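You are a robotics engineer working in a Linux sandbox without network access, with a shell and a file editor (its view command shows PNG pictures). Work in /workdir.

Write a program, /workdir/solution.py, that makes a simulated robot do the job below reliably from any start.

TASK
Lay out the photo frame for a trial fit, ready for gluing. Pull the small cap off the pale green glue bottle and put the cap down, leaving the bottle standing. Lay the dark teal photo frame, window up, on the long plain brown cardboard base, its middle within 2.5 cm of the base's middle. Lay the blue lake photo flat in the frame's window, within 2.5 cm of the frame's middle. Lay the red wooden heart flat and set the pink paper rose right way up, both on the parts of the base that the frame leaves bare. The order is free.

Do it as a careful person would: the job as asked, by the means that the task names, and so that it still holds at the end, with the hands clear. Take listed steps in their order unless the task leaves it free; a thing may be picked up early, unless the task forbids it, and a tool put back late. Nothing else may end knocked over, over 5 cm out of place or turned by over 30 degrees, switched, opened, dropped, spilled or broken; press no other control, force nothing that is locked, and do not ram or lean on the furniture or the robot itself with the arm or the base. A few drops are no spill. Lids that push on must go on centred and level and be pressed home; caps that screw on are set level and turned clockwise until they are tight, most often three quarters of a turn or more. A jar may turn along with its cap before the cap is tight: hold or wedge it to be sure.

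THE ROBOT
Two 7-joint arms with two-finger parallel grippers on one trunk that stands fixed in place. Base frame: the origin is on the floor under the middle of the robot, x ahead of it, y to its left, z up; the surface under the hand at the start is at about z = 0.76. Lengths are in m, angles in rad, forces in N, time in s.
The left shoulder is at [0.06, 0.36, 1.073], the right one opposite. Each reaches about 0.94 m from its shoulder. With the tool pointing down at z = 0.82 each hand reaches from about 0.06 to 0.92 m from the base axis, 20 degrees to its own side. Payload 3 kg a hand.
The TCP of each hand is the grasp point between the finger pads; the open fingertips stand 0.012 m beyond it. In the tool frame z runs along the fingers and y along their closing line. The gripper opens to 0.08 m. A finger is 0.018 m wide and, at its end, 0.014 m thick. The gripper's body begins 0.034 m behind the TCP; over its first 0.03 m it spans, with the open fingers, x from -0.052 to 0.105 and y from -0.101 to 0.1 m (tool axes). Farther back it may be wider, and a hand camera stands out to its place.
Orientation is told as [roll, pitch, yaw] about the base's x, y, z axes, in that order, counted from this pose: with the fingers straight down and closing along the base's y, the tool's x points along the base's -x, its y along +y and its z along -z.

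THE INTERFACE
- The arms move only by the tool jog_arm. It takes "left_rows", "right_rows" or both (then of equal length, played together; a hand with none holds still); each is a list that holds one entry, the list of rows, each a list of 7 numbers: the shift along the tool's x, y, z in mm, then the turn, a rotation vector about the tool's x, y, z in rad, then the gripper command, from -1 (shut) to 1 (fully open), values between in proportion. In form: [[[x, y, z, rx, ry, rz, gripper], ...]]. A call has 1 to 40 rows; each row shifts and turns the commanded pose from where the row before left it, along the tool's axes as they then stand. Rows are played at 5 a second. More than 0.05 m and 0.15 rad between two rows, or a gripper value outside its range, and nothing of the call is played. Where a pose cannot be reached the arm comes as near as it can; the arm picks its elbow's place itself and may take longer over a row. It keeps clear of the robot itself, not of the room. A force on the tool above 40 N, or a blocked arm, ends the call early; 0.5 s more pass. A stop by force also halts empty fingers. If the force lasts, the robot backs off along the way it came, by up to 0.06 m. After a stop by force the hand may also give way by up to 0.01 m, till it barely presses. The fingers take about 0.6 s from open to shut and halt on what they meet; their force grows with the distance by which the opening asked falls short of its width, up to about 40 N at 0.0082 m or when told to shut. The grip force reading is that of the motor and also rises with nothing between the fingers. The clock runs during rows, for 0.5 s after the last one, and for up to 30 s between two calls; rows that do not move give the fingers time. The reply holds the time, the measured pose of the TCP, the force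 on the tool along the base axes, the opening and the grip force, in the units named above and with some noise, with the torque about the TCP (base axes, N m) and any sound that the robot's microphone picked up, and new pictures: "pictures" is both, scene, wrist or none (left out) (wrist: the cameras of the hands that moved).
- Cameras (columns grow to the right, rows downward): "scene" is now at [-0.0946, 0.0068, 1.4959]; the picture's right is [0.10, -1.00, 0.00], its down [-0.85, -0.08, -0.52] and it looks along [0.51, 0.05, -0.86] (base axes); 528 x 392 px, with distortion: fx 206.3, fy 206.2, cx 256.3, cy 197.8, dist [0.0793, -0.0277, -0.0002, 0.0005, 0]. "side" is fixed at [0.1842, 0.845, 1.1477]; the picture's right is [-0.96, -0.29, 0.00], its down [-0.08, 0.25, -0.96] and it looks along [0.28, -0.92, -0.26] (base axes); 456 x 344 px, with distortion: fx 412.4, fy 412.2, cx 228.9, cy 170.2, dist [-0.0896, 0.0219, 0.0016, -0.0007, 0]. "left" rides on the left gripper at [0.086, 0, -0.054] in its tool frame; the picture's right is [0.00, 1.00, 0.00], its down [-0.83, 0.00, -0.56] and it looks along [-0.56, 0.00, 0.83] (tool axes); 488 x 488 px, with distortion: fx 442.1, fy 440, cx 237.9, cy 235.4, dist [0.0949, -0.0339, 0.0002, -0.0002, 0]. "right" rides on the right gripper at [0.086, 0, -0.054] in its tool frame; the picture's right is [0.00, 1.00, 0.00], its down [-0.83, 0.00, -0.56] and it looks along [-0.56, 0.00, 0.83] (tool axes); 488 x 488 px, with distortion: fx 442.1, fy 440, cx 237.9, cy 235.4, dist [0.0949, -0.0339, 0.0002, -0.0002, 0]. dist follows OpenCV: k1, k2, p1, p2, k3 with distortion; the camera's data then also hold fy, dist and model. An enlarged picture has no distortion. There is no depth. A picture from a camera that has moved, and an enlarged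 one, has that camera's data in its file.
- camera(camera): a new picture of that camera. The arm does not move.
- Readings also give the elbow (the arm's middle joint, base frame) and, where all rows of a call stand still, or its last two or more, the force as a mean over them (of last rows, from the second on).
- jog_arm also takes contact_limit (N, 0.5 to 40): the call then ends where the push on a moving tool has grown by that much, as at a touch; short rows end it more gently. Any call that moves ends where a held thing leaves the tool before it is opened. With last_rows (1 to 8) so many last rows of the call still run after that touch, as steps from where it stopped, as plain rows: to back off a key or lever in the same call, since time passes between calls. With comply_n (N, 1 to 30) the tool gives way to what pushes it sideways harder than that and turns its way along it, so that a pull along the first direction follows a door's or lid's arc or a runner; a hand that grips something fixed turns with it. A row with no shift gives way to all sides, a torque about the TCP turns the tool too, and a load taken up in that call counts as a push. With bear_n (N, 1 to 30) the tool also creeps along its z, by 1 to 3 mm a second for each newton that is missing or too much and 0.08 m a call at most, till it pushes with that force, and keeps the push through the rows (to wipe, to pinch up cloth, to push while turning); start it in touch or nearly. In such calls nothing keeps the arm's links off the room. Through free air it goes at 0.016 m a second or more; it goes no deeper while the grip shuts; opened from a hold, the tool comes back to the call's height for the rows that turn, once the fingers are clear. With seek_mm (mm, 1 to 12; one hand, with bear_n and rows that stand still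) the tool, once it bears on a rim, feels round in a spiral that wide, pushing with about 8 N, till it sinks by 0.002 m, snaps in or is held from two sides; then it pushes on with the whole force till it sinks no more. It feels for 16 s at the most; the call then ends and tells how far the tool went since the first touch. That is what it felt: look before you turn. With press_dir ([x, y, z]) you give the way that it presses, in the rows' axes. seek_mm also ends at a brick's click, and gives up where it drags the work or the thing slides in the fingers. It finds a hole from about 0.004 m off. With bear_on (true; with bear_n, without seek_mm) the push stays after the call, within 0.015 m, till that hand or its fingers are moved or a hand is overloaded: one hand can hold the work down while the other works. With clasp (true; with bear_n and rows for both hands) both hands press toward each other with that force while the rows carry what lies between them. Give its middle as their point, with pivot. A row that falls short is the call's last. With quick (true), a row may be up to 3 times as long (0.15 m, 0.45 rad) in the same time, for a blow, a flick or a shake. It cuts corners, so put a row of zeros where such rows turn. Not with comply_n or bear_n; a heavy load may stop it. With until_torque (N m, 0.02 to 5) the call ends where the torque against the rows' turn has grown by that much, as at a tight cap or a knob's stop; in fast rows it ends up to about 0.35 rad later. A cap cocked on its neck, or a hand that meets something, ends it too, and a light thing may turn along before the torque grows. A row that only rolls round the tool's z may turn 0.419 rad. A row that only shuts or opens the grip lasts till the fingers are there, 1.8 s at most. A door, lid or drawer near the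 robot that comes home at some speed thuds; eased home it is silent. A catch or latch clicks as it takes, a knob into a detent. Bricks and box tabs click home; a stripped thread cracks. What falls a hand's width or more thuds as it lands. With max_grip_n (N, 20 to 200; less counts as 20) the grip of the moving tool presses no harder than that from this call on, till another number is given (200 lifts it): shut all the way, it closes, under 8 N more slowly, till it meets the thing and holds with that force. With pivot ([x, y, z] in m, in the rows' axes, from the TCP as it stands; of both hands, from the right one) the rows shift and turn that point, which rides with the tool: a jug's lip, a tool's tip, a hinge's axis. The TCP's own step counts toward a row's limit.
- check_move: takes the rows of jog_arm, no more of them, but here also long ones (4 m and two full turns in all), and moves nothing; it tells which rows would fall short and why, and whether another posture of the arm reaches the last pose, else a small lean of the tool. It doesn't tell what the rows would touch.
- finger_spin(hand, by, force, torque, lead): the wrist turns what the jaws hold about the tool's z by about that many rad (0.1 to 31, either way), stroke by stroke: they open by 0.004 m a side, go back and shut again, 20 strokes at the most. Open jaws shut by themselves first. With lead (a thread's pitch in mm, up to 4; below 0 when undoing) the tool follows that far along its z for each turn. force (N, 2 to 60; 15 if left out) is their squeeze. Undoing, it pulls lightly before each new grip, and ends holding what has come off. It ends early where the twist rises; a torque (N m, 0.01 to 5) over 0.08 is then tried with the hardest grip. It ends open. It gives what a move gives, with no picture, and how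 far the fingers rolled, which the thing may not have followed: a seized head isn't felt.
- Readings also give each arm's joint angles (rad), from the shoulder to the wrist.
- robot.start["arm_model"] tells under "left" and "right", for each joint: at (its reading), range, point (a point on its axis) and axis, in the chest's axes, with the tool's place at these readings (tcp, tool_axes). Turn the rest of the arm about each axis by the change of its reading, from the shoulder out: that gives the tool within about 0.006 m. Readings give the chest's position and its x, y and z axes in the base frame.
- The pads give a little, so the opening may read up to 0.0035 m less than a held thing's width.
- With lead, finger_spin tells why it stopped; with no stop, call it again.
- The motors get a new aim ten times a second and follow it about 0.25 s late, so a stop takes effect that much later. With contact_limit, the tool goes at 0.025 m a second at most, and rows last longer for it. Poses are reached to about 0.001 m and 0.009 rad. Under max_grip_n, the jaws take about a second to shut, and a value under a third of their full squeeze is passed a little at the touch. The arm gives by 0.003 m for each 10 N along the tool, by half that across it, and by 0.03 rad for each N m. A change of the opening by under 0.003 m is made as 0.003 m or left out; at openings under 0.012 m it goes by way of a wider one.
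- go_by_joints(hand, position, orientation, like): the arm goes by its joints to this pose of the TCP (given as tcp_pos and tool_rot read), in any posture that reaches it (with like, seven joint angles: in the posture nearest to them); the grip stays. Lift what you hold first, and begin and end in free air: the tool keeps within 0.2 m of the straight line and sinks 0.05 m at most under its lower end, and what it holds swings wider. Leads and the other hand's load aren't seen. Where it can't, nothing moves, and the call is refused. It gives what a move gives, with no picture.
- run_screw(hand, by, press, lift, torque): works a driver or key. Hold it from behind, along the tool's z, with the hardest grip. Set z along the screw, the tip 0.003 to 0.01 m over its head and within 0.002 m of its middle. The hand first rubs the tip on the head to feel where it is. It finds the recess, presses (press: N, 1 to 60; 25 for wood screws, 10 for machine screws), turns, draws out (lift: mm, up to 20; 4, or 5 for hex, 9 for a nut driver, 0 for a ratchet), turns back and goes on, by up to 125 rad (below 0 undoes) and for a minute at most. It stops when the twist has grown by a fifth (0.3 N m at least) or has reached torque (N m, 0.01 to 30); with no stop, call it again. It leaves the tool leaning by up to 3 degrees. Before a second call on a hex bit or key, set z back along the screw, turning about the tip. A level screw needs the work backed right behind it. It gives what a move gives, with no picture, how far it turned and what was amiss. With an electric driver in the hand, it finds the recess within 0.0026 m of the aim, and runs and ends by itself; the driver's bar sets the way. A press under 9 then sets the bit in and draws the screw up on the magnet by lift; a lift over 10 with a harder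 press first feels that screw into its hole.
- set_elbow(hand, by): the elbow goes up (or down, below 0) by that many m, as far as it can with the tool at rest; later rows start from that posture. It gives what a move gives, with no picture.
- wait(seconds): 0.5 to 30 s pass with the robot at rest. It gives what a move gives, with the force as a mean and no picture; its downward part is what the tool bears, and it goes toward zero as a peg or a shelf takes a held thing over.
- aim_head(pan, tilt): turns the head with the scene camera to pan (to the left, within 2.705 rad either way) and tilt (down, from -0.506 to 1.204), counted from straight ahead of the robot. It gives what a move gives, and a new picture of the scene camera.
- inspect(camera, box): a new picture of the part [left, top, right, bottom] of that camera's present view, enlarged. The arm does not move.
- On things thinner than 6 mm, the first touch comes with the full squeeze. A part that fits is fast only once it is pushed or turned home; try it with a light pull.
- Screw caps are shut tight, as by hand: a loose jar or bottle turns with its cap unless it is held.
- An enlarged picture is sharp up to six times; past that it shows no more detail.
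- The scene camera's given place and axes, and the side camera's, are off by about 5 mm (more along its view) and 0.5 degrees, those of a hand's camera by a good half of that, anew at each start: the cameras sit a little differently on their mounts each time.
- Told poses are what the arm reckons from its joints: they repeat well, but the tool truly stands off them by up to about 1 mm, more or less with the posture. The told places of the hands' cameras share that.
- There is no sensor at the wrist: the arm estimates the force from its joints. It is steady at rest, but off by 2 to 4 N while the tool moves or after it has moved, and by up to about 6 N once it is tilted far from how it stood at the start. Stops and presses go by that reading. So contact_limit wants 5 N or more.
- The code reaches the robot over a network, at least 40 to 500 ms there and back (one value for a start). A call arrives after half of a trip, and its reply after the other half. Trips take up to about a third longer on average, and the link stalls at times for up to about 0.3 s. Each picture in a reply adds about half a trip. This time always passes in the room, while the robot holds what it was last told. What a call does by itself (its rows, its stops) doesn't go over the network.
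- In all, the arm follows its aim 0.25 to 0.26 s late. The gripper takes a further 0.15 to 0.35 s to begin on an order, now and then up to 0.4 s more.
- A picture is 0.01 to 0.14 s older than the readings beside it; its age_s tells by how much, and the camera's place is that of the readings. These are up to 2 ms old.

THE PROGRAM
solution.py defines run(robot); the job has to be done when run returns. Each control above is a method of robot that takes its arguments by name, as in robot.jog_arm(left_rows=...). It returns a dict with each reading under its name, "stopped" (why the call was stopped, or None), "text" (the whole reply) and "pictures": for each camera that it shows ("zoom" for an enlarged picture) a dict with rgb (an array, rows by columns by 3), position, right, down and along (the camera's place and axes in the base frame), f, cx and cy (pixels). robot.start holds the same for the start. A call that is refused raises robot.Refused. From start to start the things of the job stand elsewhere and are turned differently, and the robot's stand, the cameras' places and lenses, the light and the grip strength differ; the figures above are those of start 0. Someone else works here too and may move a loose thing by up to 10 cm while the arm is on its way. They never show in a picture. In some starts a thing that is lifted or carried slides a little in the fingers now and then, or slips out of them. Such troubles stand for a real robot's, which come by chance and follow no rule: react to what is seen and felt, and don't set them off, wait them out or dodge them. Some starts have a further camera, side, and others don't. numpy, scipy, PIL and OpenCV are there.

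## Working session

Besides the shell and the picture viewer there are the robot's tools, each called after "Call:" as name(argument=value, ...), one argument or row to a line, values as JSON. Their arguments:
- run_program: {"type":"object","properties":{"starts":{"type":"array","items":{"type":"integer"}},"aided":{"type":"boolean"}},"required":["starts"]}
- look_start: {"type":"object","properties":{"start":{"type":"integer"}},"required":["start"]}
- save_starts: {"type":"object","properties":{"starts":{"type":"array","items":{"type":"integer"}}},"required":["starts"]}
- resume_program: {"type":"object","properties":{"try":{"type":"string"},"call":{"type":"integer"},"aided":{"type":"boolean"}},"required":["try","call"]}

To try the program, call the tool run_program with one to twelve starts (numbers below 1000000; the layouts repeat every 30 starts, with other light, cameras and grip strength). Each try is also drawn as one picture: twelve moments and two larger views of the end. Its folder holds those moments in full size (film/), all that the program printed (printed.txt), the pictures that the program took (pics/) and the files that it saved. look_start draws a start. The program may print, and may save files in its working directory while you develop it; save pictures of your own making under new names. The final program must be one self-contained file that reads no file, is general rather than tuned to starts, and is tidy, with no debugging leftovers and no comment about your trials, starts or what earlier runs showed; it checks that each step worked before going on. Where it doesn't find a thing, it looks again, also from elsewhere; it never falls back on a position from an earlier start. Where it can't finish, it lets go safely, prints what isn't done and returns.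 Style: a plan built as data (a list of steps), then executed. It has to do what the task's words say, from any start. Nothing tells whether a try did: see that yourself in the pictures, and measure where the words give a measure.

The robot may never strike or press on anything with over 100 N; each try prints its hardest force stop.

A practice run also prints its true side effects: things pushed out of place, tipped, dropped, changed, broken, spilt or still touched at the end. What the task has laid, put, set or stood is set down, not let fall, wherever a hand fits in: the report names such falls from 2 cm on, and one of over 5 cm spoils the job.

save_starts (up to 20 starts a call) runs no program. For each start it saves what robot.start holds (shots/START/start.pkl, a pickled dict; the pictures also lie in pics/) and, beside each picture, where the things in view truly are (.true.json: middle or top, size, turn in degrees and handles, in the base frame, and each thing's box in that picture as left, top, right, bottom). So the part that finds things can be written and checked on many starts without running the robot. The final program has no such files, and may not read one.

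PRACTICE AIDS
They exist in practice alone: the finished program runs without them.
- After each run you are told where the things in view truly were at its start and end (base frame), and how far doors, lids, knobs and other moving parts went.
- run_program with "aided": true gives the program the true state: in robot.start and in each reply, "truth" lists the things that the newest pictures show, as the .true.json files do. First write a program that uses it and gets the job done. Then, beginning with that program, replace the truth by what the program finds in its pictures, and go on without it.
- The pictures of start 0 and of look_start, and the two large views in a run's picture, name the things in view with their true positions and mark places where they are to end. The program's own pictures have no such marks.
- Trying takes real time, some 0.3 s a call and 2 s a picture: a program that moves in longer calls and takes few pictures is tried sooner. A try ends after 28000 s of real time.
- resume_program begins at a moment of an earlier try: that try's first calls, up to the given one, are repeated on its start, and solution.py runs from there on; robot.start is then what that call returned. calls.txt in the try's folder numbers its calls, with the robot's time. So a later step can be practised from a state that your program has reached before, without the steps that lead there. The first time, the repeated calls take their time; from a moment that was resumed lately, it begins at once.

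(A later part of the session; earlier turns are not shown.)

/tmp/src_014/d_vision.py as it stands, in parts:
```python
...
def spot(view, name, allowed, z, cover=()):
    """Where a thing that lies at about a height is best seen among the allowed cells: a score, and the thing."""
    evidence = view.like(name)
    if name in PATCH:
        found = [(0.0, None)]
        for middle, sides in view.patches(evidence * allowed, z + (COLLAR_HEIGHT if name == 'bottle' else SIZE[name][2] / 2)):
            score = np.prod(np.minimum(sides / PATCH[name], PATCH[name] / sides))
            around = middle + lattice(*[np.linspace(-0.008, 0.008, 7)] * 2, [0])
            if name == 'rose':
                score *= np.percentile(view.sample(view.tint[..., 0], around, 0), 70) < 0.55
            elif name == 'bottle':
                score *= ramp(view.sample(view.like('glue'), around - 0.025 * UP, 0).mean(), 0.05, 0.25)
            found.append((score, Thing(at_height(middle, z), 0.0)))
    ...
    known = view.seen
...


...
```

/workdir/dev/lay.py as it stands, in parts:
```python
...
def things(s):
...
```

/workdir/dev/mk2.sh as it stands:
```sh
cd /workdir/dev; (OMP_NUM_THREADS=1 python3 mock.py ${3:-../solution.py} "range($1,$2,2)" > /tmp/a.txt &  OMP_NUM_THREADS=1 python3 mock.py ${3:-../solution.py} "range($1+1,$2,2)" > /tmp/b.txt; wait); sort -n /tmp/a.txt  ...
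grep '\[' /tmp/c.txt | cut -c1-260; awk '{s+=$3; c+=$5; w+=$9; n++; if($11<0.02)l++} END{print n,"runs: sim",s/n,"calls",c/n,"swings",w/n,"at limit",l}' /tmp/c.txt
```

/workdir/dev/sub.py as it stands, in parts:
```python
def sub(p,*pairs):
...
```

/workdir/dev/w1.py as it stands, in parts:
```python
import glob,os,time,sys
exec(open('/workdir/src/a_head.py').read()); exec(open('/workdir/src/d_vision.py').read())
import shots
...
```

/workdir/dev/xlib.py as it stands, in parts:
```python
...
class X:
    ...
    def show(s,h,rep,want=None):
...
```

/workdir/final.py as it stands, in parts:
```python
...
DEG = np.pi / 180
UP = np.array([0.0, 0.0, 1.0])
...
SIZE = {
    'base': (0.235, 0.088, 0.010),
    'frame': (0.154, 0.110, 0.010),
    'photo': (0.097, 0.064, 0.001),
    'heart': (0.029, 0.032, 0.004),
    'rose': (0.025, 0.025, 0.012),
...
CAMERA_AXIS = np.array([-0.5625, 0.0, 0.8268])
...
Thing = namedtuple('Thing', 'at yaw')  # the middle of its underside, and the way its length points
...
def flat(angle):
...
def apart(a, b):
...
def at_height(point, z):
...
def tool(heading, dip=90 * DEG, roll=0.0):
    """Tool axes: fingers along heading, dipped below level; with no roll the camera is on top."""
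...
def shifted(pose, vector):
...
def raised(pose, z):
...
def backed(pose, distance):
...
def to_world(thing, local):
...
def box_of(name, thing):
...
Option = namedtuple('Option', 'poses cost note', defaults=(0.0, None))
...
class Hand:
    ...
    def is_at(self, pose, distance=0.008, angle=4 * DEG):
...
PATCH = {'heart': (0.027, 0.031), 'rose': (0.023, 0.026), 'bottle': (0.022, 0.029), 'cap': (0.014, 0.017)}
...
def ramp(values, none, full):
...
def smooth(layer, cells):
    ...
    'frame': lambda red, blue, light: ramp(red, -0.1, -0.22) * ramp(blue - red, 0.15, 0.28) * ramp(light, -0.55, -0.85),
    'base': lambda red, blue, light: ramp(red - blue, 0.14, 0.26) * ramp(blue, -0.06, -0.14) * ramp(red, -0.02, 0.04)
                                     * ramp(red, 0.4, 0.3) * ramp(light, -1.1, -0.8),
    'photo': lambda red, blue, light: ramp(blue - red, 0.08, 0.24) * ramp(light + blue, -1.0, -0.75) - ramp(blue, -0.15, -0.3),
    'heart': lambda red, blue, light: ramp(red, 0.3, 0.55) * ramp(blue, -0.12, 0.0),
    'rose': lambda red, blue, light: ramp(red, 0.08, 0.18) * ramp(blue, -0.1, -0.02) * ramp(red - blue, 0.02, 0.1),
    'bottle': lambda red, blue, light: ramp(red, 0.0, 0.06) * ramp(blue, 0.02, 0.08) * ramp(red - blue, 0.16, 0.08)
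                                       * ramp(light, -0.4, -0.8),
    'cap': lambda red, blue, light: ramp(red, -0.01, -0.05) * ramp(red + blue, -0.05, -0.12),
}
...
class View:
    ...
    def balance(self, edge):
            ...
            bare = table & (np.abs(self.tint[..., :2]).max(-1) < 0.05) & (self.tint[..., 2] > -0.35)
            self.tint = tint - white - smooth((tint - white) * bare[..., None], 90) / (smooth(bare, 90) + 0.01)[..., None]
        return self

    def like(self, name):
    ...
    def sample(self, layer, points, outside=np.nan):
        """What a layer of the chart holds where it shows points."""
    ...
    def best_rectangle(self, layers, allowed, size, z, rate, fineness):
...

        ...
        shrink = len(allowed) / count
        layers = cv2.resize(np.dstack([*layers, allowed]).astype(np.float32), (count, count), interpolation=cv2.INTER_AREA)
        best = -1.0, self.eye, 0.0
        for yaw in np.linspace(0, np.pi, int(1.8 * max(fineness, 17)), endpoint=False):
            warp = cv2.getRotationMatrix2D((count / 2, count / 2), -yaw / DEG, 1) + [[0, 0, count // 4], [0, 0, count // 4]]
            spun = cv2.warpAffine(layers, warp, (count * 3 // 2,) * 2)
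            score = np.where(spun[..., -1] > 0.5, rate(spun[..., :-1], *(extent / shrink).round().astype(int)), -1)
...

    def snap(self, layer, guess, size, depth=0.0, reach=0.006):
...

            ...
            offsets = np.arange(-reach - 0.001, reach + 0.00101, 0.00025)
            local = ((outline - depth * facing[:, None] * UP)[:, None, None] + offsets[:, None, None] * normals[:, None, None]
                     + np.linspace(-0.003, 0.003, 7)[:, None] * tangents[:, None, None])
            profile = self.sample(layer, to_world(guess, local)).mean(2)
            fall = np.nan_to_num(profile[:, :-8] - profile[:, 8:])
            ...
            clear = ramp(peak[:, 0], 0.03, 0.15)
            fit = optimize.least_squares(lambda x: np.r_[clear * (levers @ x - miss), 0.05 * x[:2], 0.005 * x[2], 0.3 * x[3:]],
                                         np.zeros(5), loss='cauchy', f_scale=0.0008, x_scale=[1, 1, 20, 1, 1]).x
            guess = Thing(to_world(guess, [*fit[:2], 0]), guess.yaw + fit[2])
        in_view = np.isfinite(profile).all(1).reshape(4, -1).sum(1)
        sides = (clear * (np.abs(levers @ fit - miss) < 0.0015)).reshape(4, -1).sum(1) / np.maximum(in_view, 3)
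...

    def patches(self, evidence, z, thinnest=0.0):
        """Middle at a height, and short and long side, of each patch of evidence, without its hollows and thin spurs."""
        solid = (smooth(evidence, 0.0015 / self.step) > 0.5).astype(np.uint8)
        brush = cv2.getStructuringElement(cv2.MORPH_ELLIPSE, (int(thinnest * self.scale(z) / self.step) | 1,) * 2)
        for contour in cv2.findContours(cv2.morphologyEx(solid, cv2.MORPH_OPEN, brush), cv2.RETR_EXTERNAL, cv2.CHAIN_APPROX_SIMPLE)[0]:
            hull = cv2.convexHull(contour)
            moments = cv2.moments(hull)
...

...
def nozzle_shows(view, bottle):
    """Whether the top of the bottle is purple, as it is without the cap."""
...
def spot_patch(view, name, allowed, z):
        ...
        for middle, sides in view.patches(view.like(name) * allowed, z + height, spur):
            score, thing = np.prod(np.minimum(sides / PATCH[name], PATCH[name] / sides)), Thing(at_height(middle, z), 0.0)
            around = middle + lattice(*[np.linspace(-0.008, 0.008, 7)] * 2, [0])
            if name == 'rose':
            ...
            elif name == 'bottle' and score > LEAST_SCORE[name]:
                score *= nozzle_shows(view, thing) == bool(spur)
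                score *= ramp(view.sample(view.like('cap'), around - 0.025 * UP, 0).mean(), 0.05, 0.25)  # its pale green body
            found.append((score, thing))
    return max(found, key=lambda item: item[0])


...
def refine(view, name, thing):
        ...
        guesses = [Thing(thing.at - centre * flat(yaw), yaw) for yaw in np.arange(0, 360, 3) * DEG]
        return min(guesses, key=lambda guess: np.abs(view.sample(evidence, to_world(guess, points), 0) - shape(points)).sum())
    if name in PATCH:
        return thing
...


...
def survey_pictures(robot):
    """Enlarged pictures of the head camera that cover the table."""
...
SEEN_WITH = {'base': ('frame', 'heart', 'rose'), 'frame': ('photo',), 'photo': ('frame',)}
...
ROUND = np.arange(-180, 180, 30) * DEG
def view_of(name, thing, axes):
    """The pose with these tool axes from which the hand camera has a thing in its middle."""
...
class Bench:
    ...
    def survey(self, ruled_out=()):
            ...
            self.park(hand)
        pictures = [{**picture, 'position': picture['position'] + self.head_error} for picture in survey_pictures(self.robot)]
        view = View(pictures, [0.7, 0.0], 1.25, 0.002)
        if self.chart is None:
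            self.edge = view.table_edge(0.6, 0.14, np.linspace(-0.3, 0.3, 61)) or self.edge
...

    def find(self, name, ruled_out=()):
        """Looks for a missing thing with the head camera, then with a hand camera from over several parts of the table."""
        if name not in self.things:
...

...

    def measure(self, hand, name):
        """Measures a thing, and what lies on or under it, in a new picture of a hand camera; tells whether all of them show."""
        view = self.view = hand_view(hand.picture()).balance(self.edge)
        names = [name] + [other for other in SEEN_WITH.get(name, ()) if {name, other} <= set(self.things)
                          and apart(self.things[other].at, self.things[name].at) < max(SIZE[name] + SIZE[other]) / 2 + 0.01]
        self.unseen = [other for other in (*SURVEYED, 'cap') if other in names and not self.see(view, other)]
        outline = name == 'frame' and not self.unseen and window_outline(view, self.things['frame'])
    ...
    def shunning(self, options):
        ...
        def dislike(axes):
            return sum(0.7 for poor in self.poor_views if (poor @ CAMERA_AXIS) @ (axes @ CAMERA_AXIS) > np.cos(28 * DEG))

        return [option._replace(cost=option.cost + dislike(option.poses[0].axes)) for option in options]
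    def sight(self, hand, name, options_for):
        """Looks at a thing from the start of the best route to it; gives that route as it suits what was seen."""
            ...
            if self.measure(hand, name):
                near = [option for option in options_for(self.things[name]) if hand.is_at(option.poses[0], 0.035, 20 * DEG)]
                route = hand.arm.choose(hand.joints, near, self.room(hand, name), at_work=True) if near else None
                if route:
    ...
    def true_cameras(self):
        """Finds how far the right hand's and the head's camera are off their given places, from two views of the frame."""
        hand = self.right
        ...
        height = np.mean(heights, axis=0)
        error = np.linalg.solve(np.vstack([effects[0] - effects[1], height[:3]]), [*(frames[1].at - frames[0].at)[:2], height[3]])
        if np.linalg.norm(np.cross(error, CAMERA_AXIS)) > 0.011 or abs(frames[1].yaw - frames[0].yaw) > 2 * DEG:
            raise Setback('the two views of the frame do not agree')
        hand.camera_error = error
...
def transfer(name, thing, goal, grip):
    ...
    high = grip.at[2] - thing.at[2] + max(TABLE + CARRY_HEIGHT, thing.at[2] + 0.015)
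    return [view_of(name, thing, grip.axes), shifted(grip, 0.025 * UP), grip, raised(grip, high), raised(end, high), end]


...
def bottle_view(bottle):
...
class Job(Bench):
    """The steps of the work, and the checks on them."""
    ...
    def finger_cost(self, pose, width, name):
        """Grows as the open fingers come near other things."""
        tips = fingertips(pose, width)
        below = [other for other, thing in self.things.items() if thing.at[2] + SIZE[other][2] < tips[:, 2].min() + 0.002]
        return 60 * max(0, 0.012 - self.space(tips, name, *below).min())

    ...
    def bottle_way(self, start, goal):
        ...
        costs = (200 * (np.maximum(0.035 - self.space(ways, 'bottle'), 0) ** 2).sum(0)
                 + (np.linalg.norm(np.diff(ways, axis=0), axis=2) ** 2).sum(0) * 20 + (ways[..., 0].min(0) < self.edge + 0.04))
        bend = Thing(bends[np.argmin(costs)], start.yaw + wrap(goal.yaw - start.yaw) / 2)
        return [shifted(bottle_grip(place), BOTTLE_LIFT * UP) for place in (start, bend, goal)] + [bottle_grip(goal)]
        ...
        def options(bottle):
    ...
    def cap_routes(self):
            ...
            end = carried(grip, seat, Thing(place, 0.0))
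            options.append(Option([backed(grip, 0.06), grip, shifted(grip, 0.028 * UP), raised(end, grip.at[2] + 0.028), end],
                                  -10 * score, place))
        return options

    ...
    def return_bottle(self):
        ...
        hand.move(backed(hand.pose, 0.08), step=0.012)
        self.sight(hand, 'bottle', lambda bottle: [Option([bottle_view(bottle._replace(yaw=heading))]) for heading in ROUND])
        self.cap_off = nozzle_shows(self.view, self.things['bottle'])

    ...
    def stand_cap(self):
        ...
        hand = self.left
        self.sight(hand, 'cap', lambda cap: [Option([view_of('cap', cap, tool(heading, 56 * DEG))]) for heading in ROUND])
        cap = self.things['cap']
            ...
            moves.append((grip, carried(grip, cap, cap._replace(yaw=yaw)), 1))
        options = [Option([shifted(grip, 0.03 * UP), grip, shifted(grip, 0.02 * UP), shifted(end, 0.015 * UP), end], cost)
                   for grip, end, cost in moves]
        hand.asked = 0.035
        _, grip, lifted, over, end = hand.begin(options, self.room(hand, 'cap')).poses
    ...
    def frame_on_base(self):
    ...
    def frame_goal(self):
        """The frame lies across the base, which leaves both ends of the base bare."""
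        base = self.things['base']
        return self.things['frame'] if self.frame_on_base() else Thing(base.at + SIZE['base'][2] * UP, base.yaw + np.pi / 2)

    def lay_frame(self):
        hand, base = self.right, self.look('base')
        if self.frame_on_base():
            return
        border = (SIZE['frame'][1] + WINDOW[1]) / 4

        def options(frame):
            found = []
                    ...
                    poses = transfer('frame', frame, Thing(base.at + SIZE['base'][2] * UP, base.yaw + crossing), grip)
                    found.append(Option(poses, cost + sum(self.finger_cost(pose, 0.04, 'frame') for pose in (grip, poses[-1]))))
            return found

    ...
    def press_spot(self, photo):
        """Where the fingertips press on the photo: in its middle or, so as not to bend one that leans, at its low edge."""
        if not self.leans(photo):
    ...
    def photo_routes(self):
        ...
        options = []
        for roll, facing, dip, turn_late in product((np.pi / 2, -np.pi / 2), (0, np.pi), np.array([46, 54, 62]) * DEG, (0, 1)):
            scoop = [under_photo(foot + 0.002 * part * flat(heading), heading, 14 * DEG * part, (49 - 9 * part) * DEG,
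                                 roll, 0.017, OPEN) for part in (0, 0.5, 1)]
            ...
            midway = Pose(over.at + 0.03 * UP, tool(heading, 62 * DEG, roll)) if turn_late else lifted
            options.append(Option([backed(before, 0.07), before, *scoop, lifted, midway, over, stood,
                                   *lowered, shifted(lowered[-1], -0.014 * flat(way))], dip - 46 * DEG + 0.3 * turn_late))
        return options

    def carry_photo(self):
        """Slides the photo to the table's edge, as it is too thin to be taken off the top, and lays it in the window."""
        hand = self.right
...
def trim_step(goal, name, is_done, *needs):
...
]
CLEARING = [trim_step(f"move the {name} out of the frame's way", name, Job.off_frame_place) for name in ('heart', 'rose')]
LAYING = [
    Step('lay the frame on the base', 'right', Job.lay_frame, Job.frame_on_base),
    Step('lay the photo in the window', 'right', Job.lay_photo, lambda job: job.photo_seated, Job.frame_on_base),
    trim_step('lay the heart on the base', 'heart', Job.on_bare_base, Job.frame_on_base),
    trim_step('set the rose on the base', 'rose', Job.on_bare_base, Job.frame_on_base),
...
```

```bash
cd /workdir; cat > /tmp/ed.py <<'EOF'
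import sys; sys.path.insert(0,'/workdir/dev')
from sub import *
sub('/workdir/src/d_vision.py',
("""    'base': lambda red, blue, light: ramp(red - blue, 0.14, 0.26) * ramp(blue, -0.06, -0.14) * ramp(red, -0.02, 0.04)
                                     * ramp(red, 0.4, 0.3) * ramp(light, -1.1, -0.8),
    'photo': lambda red, blue, light: ramp(blue - red, 0.08, 0.24) * ramp(light + blue, -1.0, -0.75) - ramp(blue, -0.15, -0.3),
""","""    'base': lambda red, blue, light: (ramp(red - blue, 0.14, 0.26) * ramp(blue, -0.06, -0.14) * ramp(red, -0.02, 0.04)
                                      * ramp(red, 0.4, 0.3) * ramp(light, -1.1, -0.8)),
    'photo': lambda red, blue, light: (ramp(blue - red, 0.08, 0.24) * ramp(light + blue, -1.0, -0.75)
                                       - ramp(blue, -0.15, -0.3)),
"""),
("""    'bottle': lambda red, blue, light: ramp(red, 0.0, 0.06) * ramp(blue, 0.02, 0.08) * ramp(red - blue, 0.16, 0.08)
                                       * ramp(light, -0.4, -0.8),
""","""    'bottle': lambda red, blue, light: (ramp(red, 0.0, 0.06) * ramp(blue, 0.02, 0.08) * ramp(red - blue, 0.16, 0.08)
                                        * ramp(light, -0.4, -0.8)),
"""),
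("""            self.tint = tint - white - smooth((tint - white) * bare[..., None], 90) / (smooth(bare, 90) + 0.01)[..., None]
""","""            shading = smooth((tint - white) * bare[..., None], 90) / (smooth(bare, 90) + 0.01)[..., None]
            self.tint = tint - white - shading
"""),
("""        layers = cv2.resize(np.dstack([*layers, allowed]).astype(np.float32), (count, count), interpolation=cv2.INTER_AREA)
""","""        layers = np.dstack([*layers, allowed]).astype(np.float32)
        layers = cv2.resize(layers, (count, count), interpolation=cv2.INTER_AREA)
"""),
("""            warp = cv2.getRotationMatrix2D((count / 2, count / 2), -yaw / DEG, 1) + [[0, 0, count // 4], [0, 0, count // 4]]
""","""            warp = cv2.getRotationMatrix2D((count / 2, count / 2), -yaw / DEG, 1) + [0, 0, count // 4]
"""),
("""            local = ((outline - depth * facing[:, None] * UP)[:, None, None] + offsets[:, None, None] * normals[:, None, None]
""","""            local = ((outline - depth * facing[:, None] * UP)[:, None, None]
                     + offsets[:, None, None] * normals[:, None, None]
"""),
("""            fit = optimize.least_squares(lambda x: np.r_[clear * (levers @ x - miss), 0.05 * x[:2], 0.005 * x[2], 0.3 * x[3:]],
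                                         np.zeros(5), loss='cauchy', f_scale=0.0008, x_scale=[1, 1, 20, 1, 1]).x
""","""            fit = optimize.least_squares(
                lambda x: np.r_[clear * (levers @ x - miss), 0.05 * x[:2], 0.005 * x[2], 0.3 * x[3:]],
                np.zeros(5), loss='cauchy', f_scale=0.0008, x_scale=[1, 1, 20, 1, 1]).x
"""),
("""Middle at a height, and short and long side, of each patch of evidence, without its hollows and thin spurs.""",
 """Middle at a height, and short and long side, of each patch of evidence, without hollows and thin spurs."""),
("""        for contour in cv2.findContours(cv2.morphologyEx(solid, cv2.MORPH_OPEN, brush), cv2.RETR_EXTERNAL, cv2.CHAIN_APPROX_SIMPLE)[0]:
""","""        solid = cv2.morphologyEx(solid, cv2.MORPH_OPEN, brush)
        for contour in cv2.findContours(solid, cv2.RETR_EXTERNAL, cv2.CHAIN_APPROX_SIMPLE)[0]:
"""),
("""            score, thing = np.prod(np.minimum(sides / PATCH[name], PATCH[name] / sides)), Thing(at_height(middle, z), 0.0)
""","""            score = np.prod(np.minimum(sides / PATCH[name], PATCH[name] / sides))
            thing = Thing(at_height(middle, z), 0.0)
"""),
("""                score *= nozzle_shows(view, thing) == bool(spur)
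                score *= ramp(view.sample(view.like('cap'), around - 0.025 * UP, 0).mean(), 0.05, 0.25)  # its pale green body
""","""                green_body = view.sample(view.like('cap'), around - 0.025 * UP, 0).mean()
                score *= ramp(green_body, 0.05, 0.25) * (nozzle_shows(view, thing) == bool(spur))
"""),
("""        return min(guesses, key=lambda guess: np.abs(view.sample(evidence, to_world(guess, points), 0) - shape(points)).sum())
""","""        misfits = [np.abs(view.sample(evidence, to_world(guess, points), 0) - shape(points)).sum() for guess in guesses]
        return guesses[np.argmin(misfits)]
"""),
)
sub('/workdir/src/e_job.py',
("""        pictures = [{**picture, 'position': picture['position'] + self.head_error} for picture in survey_pictures(self.robot)]
""","""        pictures = [{**picture, 'position': picture['position'] + self.head_error}
                    for picture in survey_pictures(self.robot)]
"""),
("""Looks for a missing thing with the head camera, then with a hand camera from over several parts of the table.""",
 """Looks for a missing thing with the head camera, then with a hand camera from several places."""),
("""Measures a thing, and what lies on or under it, in a new picture of a hand camera; tells whether all of them show.""",
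 """Measures a thing, and what lies on or under it, with a hand camera; tells whether all of them show."""),
("""        names = [name] + [other for other in SEEN_WITH.get(name, ()) if {name, other} <= set(self.things)
                          and apart(self.things[other].at, self.things[name].at) < max(SIZE[name] + SIZE[other]) / 2 + 0.01]
""","""        names = [name] + [other for other in SEEN_WITH.get(name, ()) if self.together(name, other)]
"""),
("""    def measure(self, hand, name):""","""    def together(self, name, other):
        return ({name, other} <= set(self.things)
                and apart(self.things[other].at, self.things[name].at) < max(SIZE[name] + SIZE[other]) / 2 + 0.01)

    def measure(self, hand, name):"""),
("""            return sum(0.7 for poor in self.poor_views if (poor @ CAMERA_AXIS) @ (axes @ CAMERA_AXIS) > np.cos(28 * DEG))
""","""            return 0.7 * sum((poor @ CAMERA_AXIS) @ (axes @ CAMERA_AXIS) > np.cos(28 * DEG) for poor in self.poor_views)
"""),
("""                near = [option for option in options_for(self.things[name]) if hand.is_at(option.poses[0], 0.035, 20 * DEG)]
""","""                options = options_for(self.things[name])
                near = [option for option in options if hand.is_at(option.poses[0], 0.035, 20 * DEG)]
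"""),
("""Finds how far the right hand's and the head's camera are off their given places, from two views of the frame.""",
 """Finds from two views of the frame how far the right hand's and the head's camera are off their places."""),
("""        error = np.linalg.solve(np.vstack([effects[0] - effects[1], height[:3]]), [*(frames[1].at - frames[0].at)[:2], height[3]])
""","""        error = np.linalg.solve(np.vstack([effects[0] - effects[1], height[:3]]),
                                [*(frames[1].at - frames[0].at)[:2], height[3]])
"""),
)
sub('/workdir/src/f_work.py',
("""    return [view_of(name, thing, grip.axes), shifted(grip, 0.025 * UP), grip, raised(grip, high), raised(end, high), end]
""","""    view = view_of(name, thing, grip.axes)
    return [view, shifted(grip, 0.025 * UP), grip, raised(grip, high), raised(end, high), end]
"""),
("""        below = [other for other, thing in self.things.items() if thing.at[2] + SIZE[other][2] < tips[:, 2].min() + 0.002]
""","""        below = [other for other, thing in self.things.items() if box_of(other, thing).top < tips[:, 2].min() + 0.002]
"""),
("""                 + (np.linalg.norm(np.diff(ways, axis=0), axis=2) ** 2).sum(0) * 20 + (ways[..., 0].min(0) < self.edge + 0.04))
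""","""                 + 20 * (np.diff(ways, axis=0) ** 2).sum((0, 2)) + (ways[..., 0].min(0) < self.edge + 0.04))
"""),
("""            options.append(Option([backed(grip, 0.06), grip, shifted(grip, 0.028 * UP), raised(end, grip.at[2] + 0.028), end],
                                  -10 * score, place))
""","""            pulled = shifted(grip, 0.028 * UP)
            poses = [backed(grip, 0.06), grip, pulled, raised(end, pulled.at[2]), end]
            options.append(Option(poses, -10 * score, place))
"""),
("""        self.sight(hand, 'bottle', lambda bottle: [Option([bottle_view(bottle._replace(yaw=heading))]) for heading in ROUND])
""","""        self.sight(hand, 'bottle', lambda bottle: [Option([bottle_view(Thing(bottle.at, way))]) for way in ROUND])
"""),
("""[Option([view_of('cap', cap, tool(heading, 56 * DEG))]) for heading in ROUND])""","""[Option([view_of('cap', cap, tool(way, 56 * DEG))]) for way in ROUND])"""),
("""        options = [Option([shifted(grip, 0.03 * UP), grip, shifted(grip, 0.02 * UP), shifted(end, 0.015 * UP), end], cost)
                   for grip, end, cost in moves]
""","""        options = [Option([shifted(grip, 0.03 * UP), grip, shifted(grip, 0.02 * UP), shifted(end, 0.015 * UP), end],
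                          cost) for grip, end, cost in moves]
"""),
("""        base = self.things['base']
        return self.things['frame'] if self.frame_on_base() else Thing(base.at + SIZE['base'][2] * UP, base.yaw + np.pi / 2)
""","""        if self.frame_on_base():
            return self.things['frame']
        base = self.things['base']
        return Thing(base.at + SIZE['base'][2] * UP, base.yaw + np.pi / 2)
"""),
("""                    found.append(Option(poses, cost + sum(self.finger_cost(pose, 0.04, 'frame') for pose in (grip, poses[-1]))))
""","""                    crowding = sum(self.finger_cost(pose, 0.04, 'frame') for pose in (grip, poses[-1]))
                    found.append(Option(poses, cost + crowding))
"""),
("""Where the fingertips press on the photo: in its middle or, so as not to bend one that leans, at its low edge.""",
 """Where to press on the photo: in its middle or, so as not to bend one that leans, at its low edge."""),
("""        for roll, facing, dip, turn_late in product((np.pi / 2, -np.pi / 2), (0, np.pi), np.array([46, 54, 62]) * DEG, (0, 1)):
""","""        dips = np.array([46, 54, 62]) * DEG
        for roll, facing, dip, turn_late in product((np.pi / 2, -np.pi / 2), (0, np.pi), dips, (False, True)):
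"""),
("""            options.append(Option([backed(before, 0.07), before, *scoop, lifted, midway, over, stood,
                                   *lowered, shifted(lowered[-1], -0.014 * flat(way))], dip - 46 * DEG + 0.3 * turn_late))
""","""            drawn = shifted(lowered[-1], -0.014 * flat(way))
            options.append(Option([backed(before, 0.07), before, *scoop, lifted, midway, over, stood, *lowered, drawn],
                                  dip - dips[0] + 0.3 * turn_late))
"""),
("""Slides the photo to the table's edge, as it is too thin to be taken off the top, and lays it in the window.""",
 """Slides the photo, too thin to be taken off the top, to the table's edge and lays it in the window."""),
)
sub('/workdir/src/g_plan.py',
("""CLEARING = [trim_step(f"move the {name} out of the frame's way", name, Job.off_frame_place) for name in ('heart', 'rose')]
""","""CLEARING = [
    trim_step("move the heart out of the frame's way", 'heart', Job.off_frame_place),
    trim_step("move the rose out of the frame's way", 'rose', Job.off_frame_place),
]
"""))
EOF
python3 /tmp/ed.py; sh dev/mka.sh; awk 'length>120' final.py; sh dev/mk2.sh 0 8
```

```text
8 runs: sim 290.5 calls 194.375 swings 5.625 at limit 1
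```

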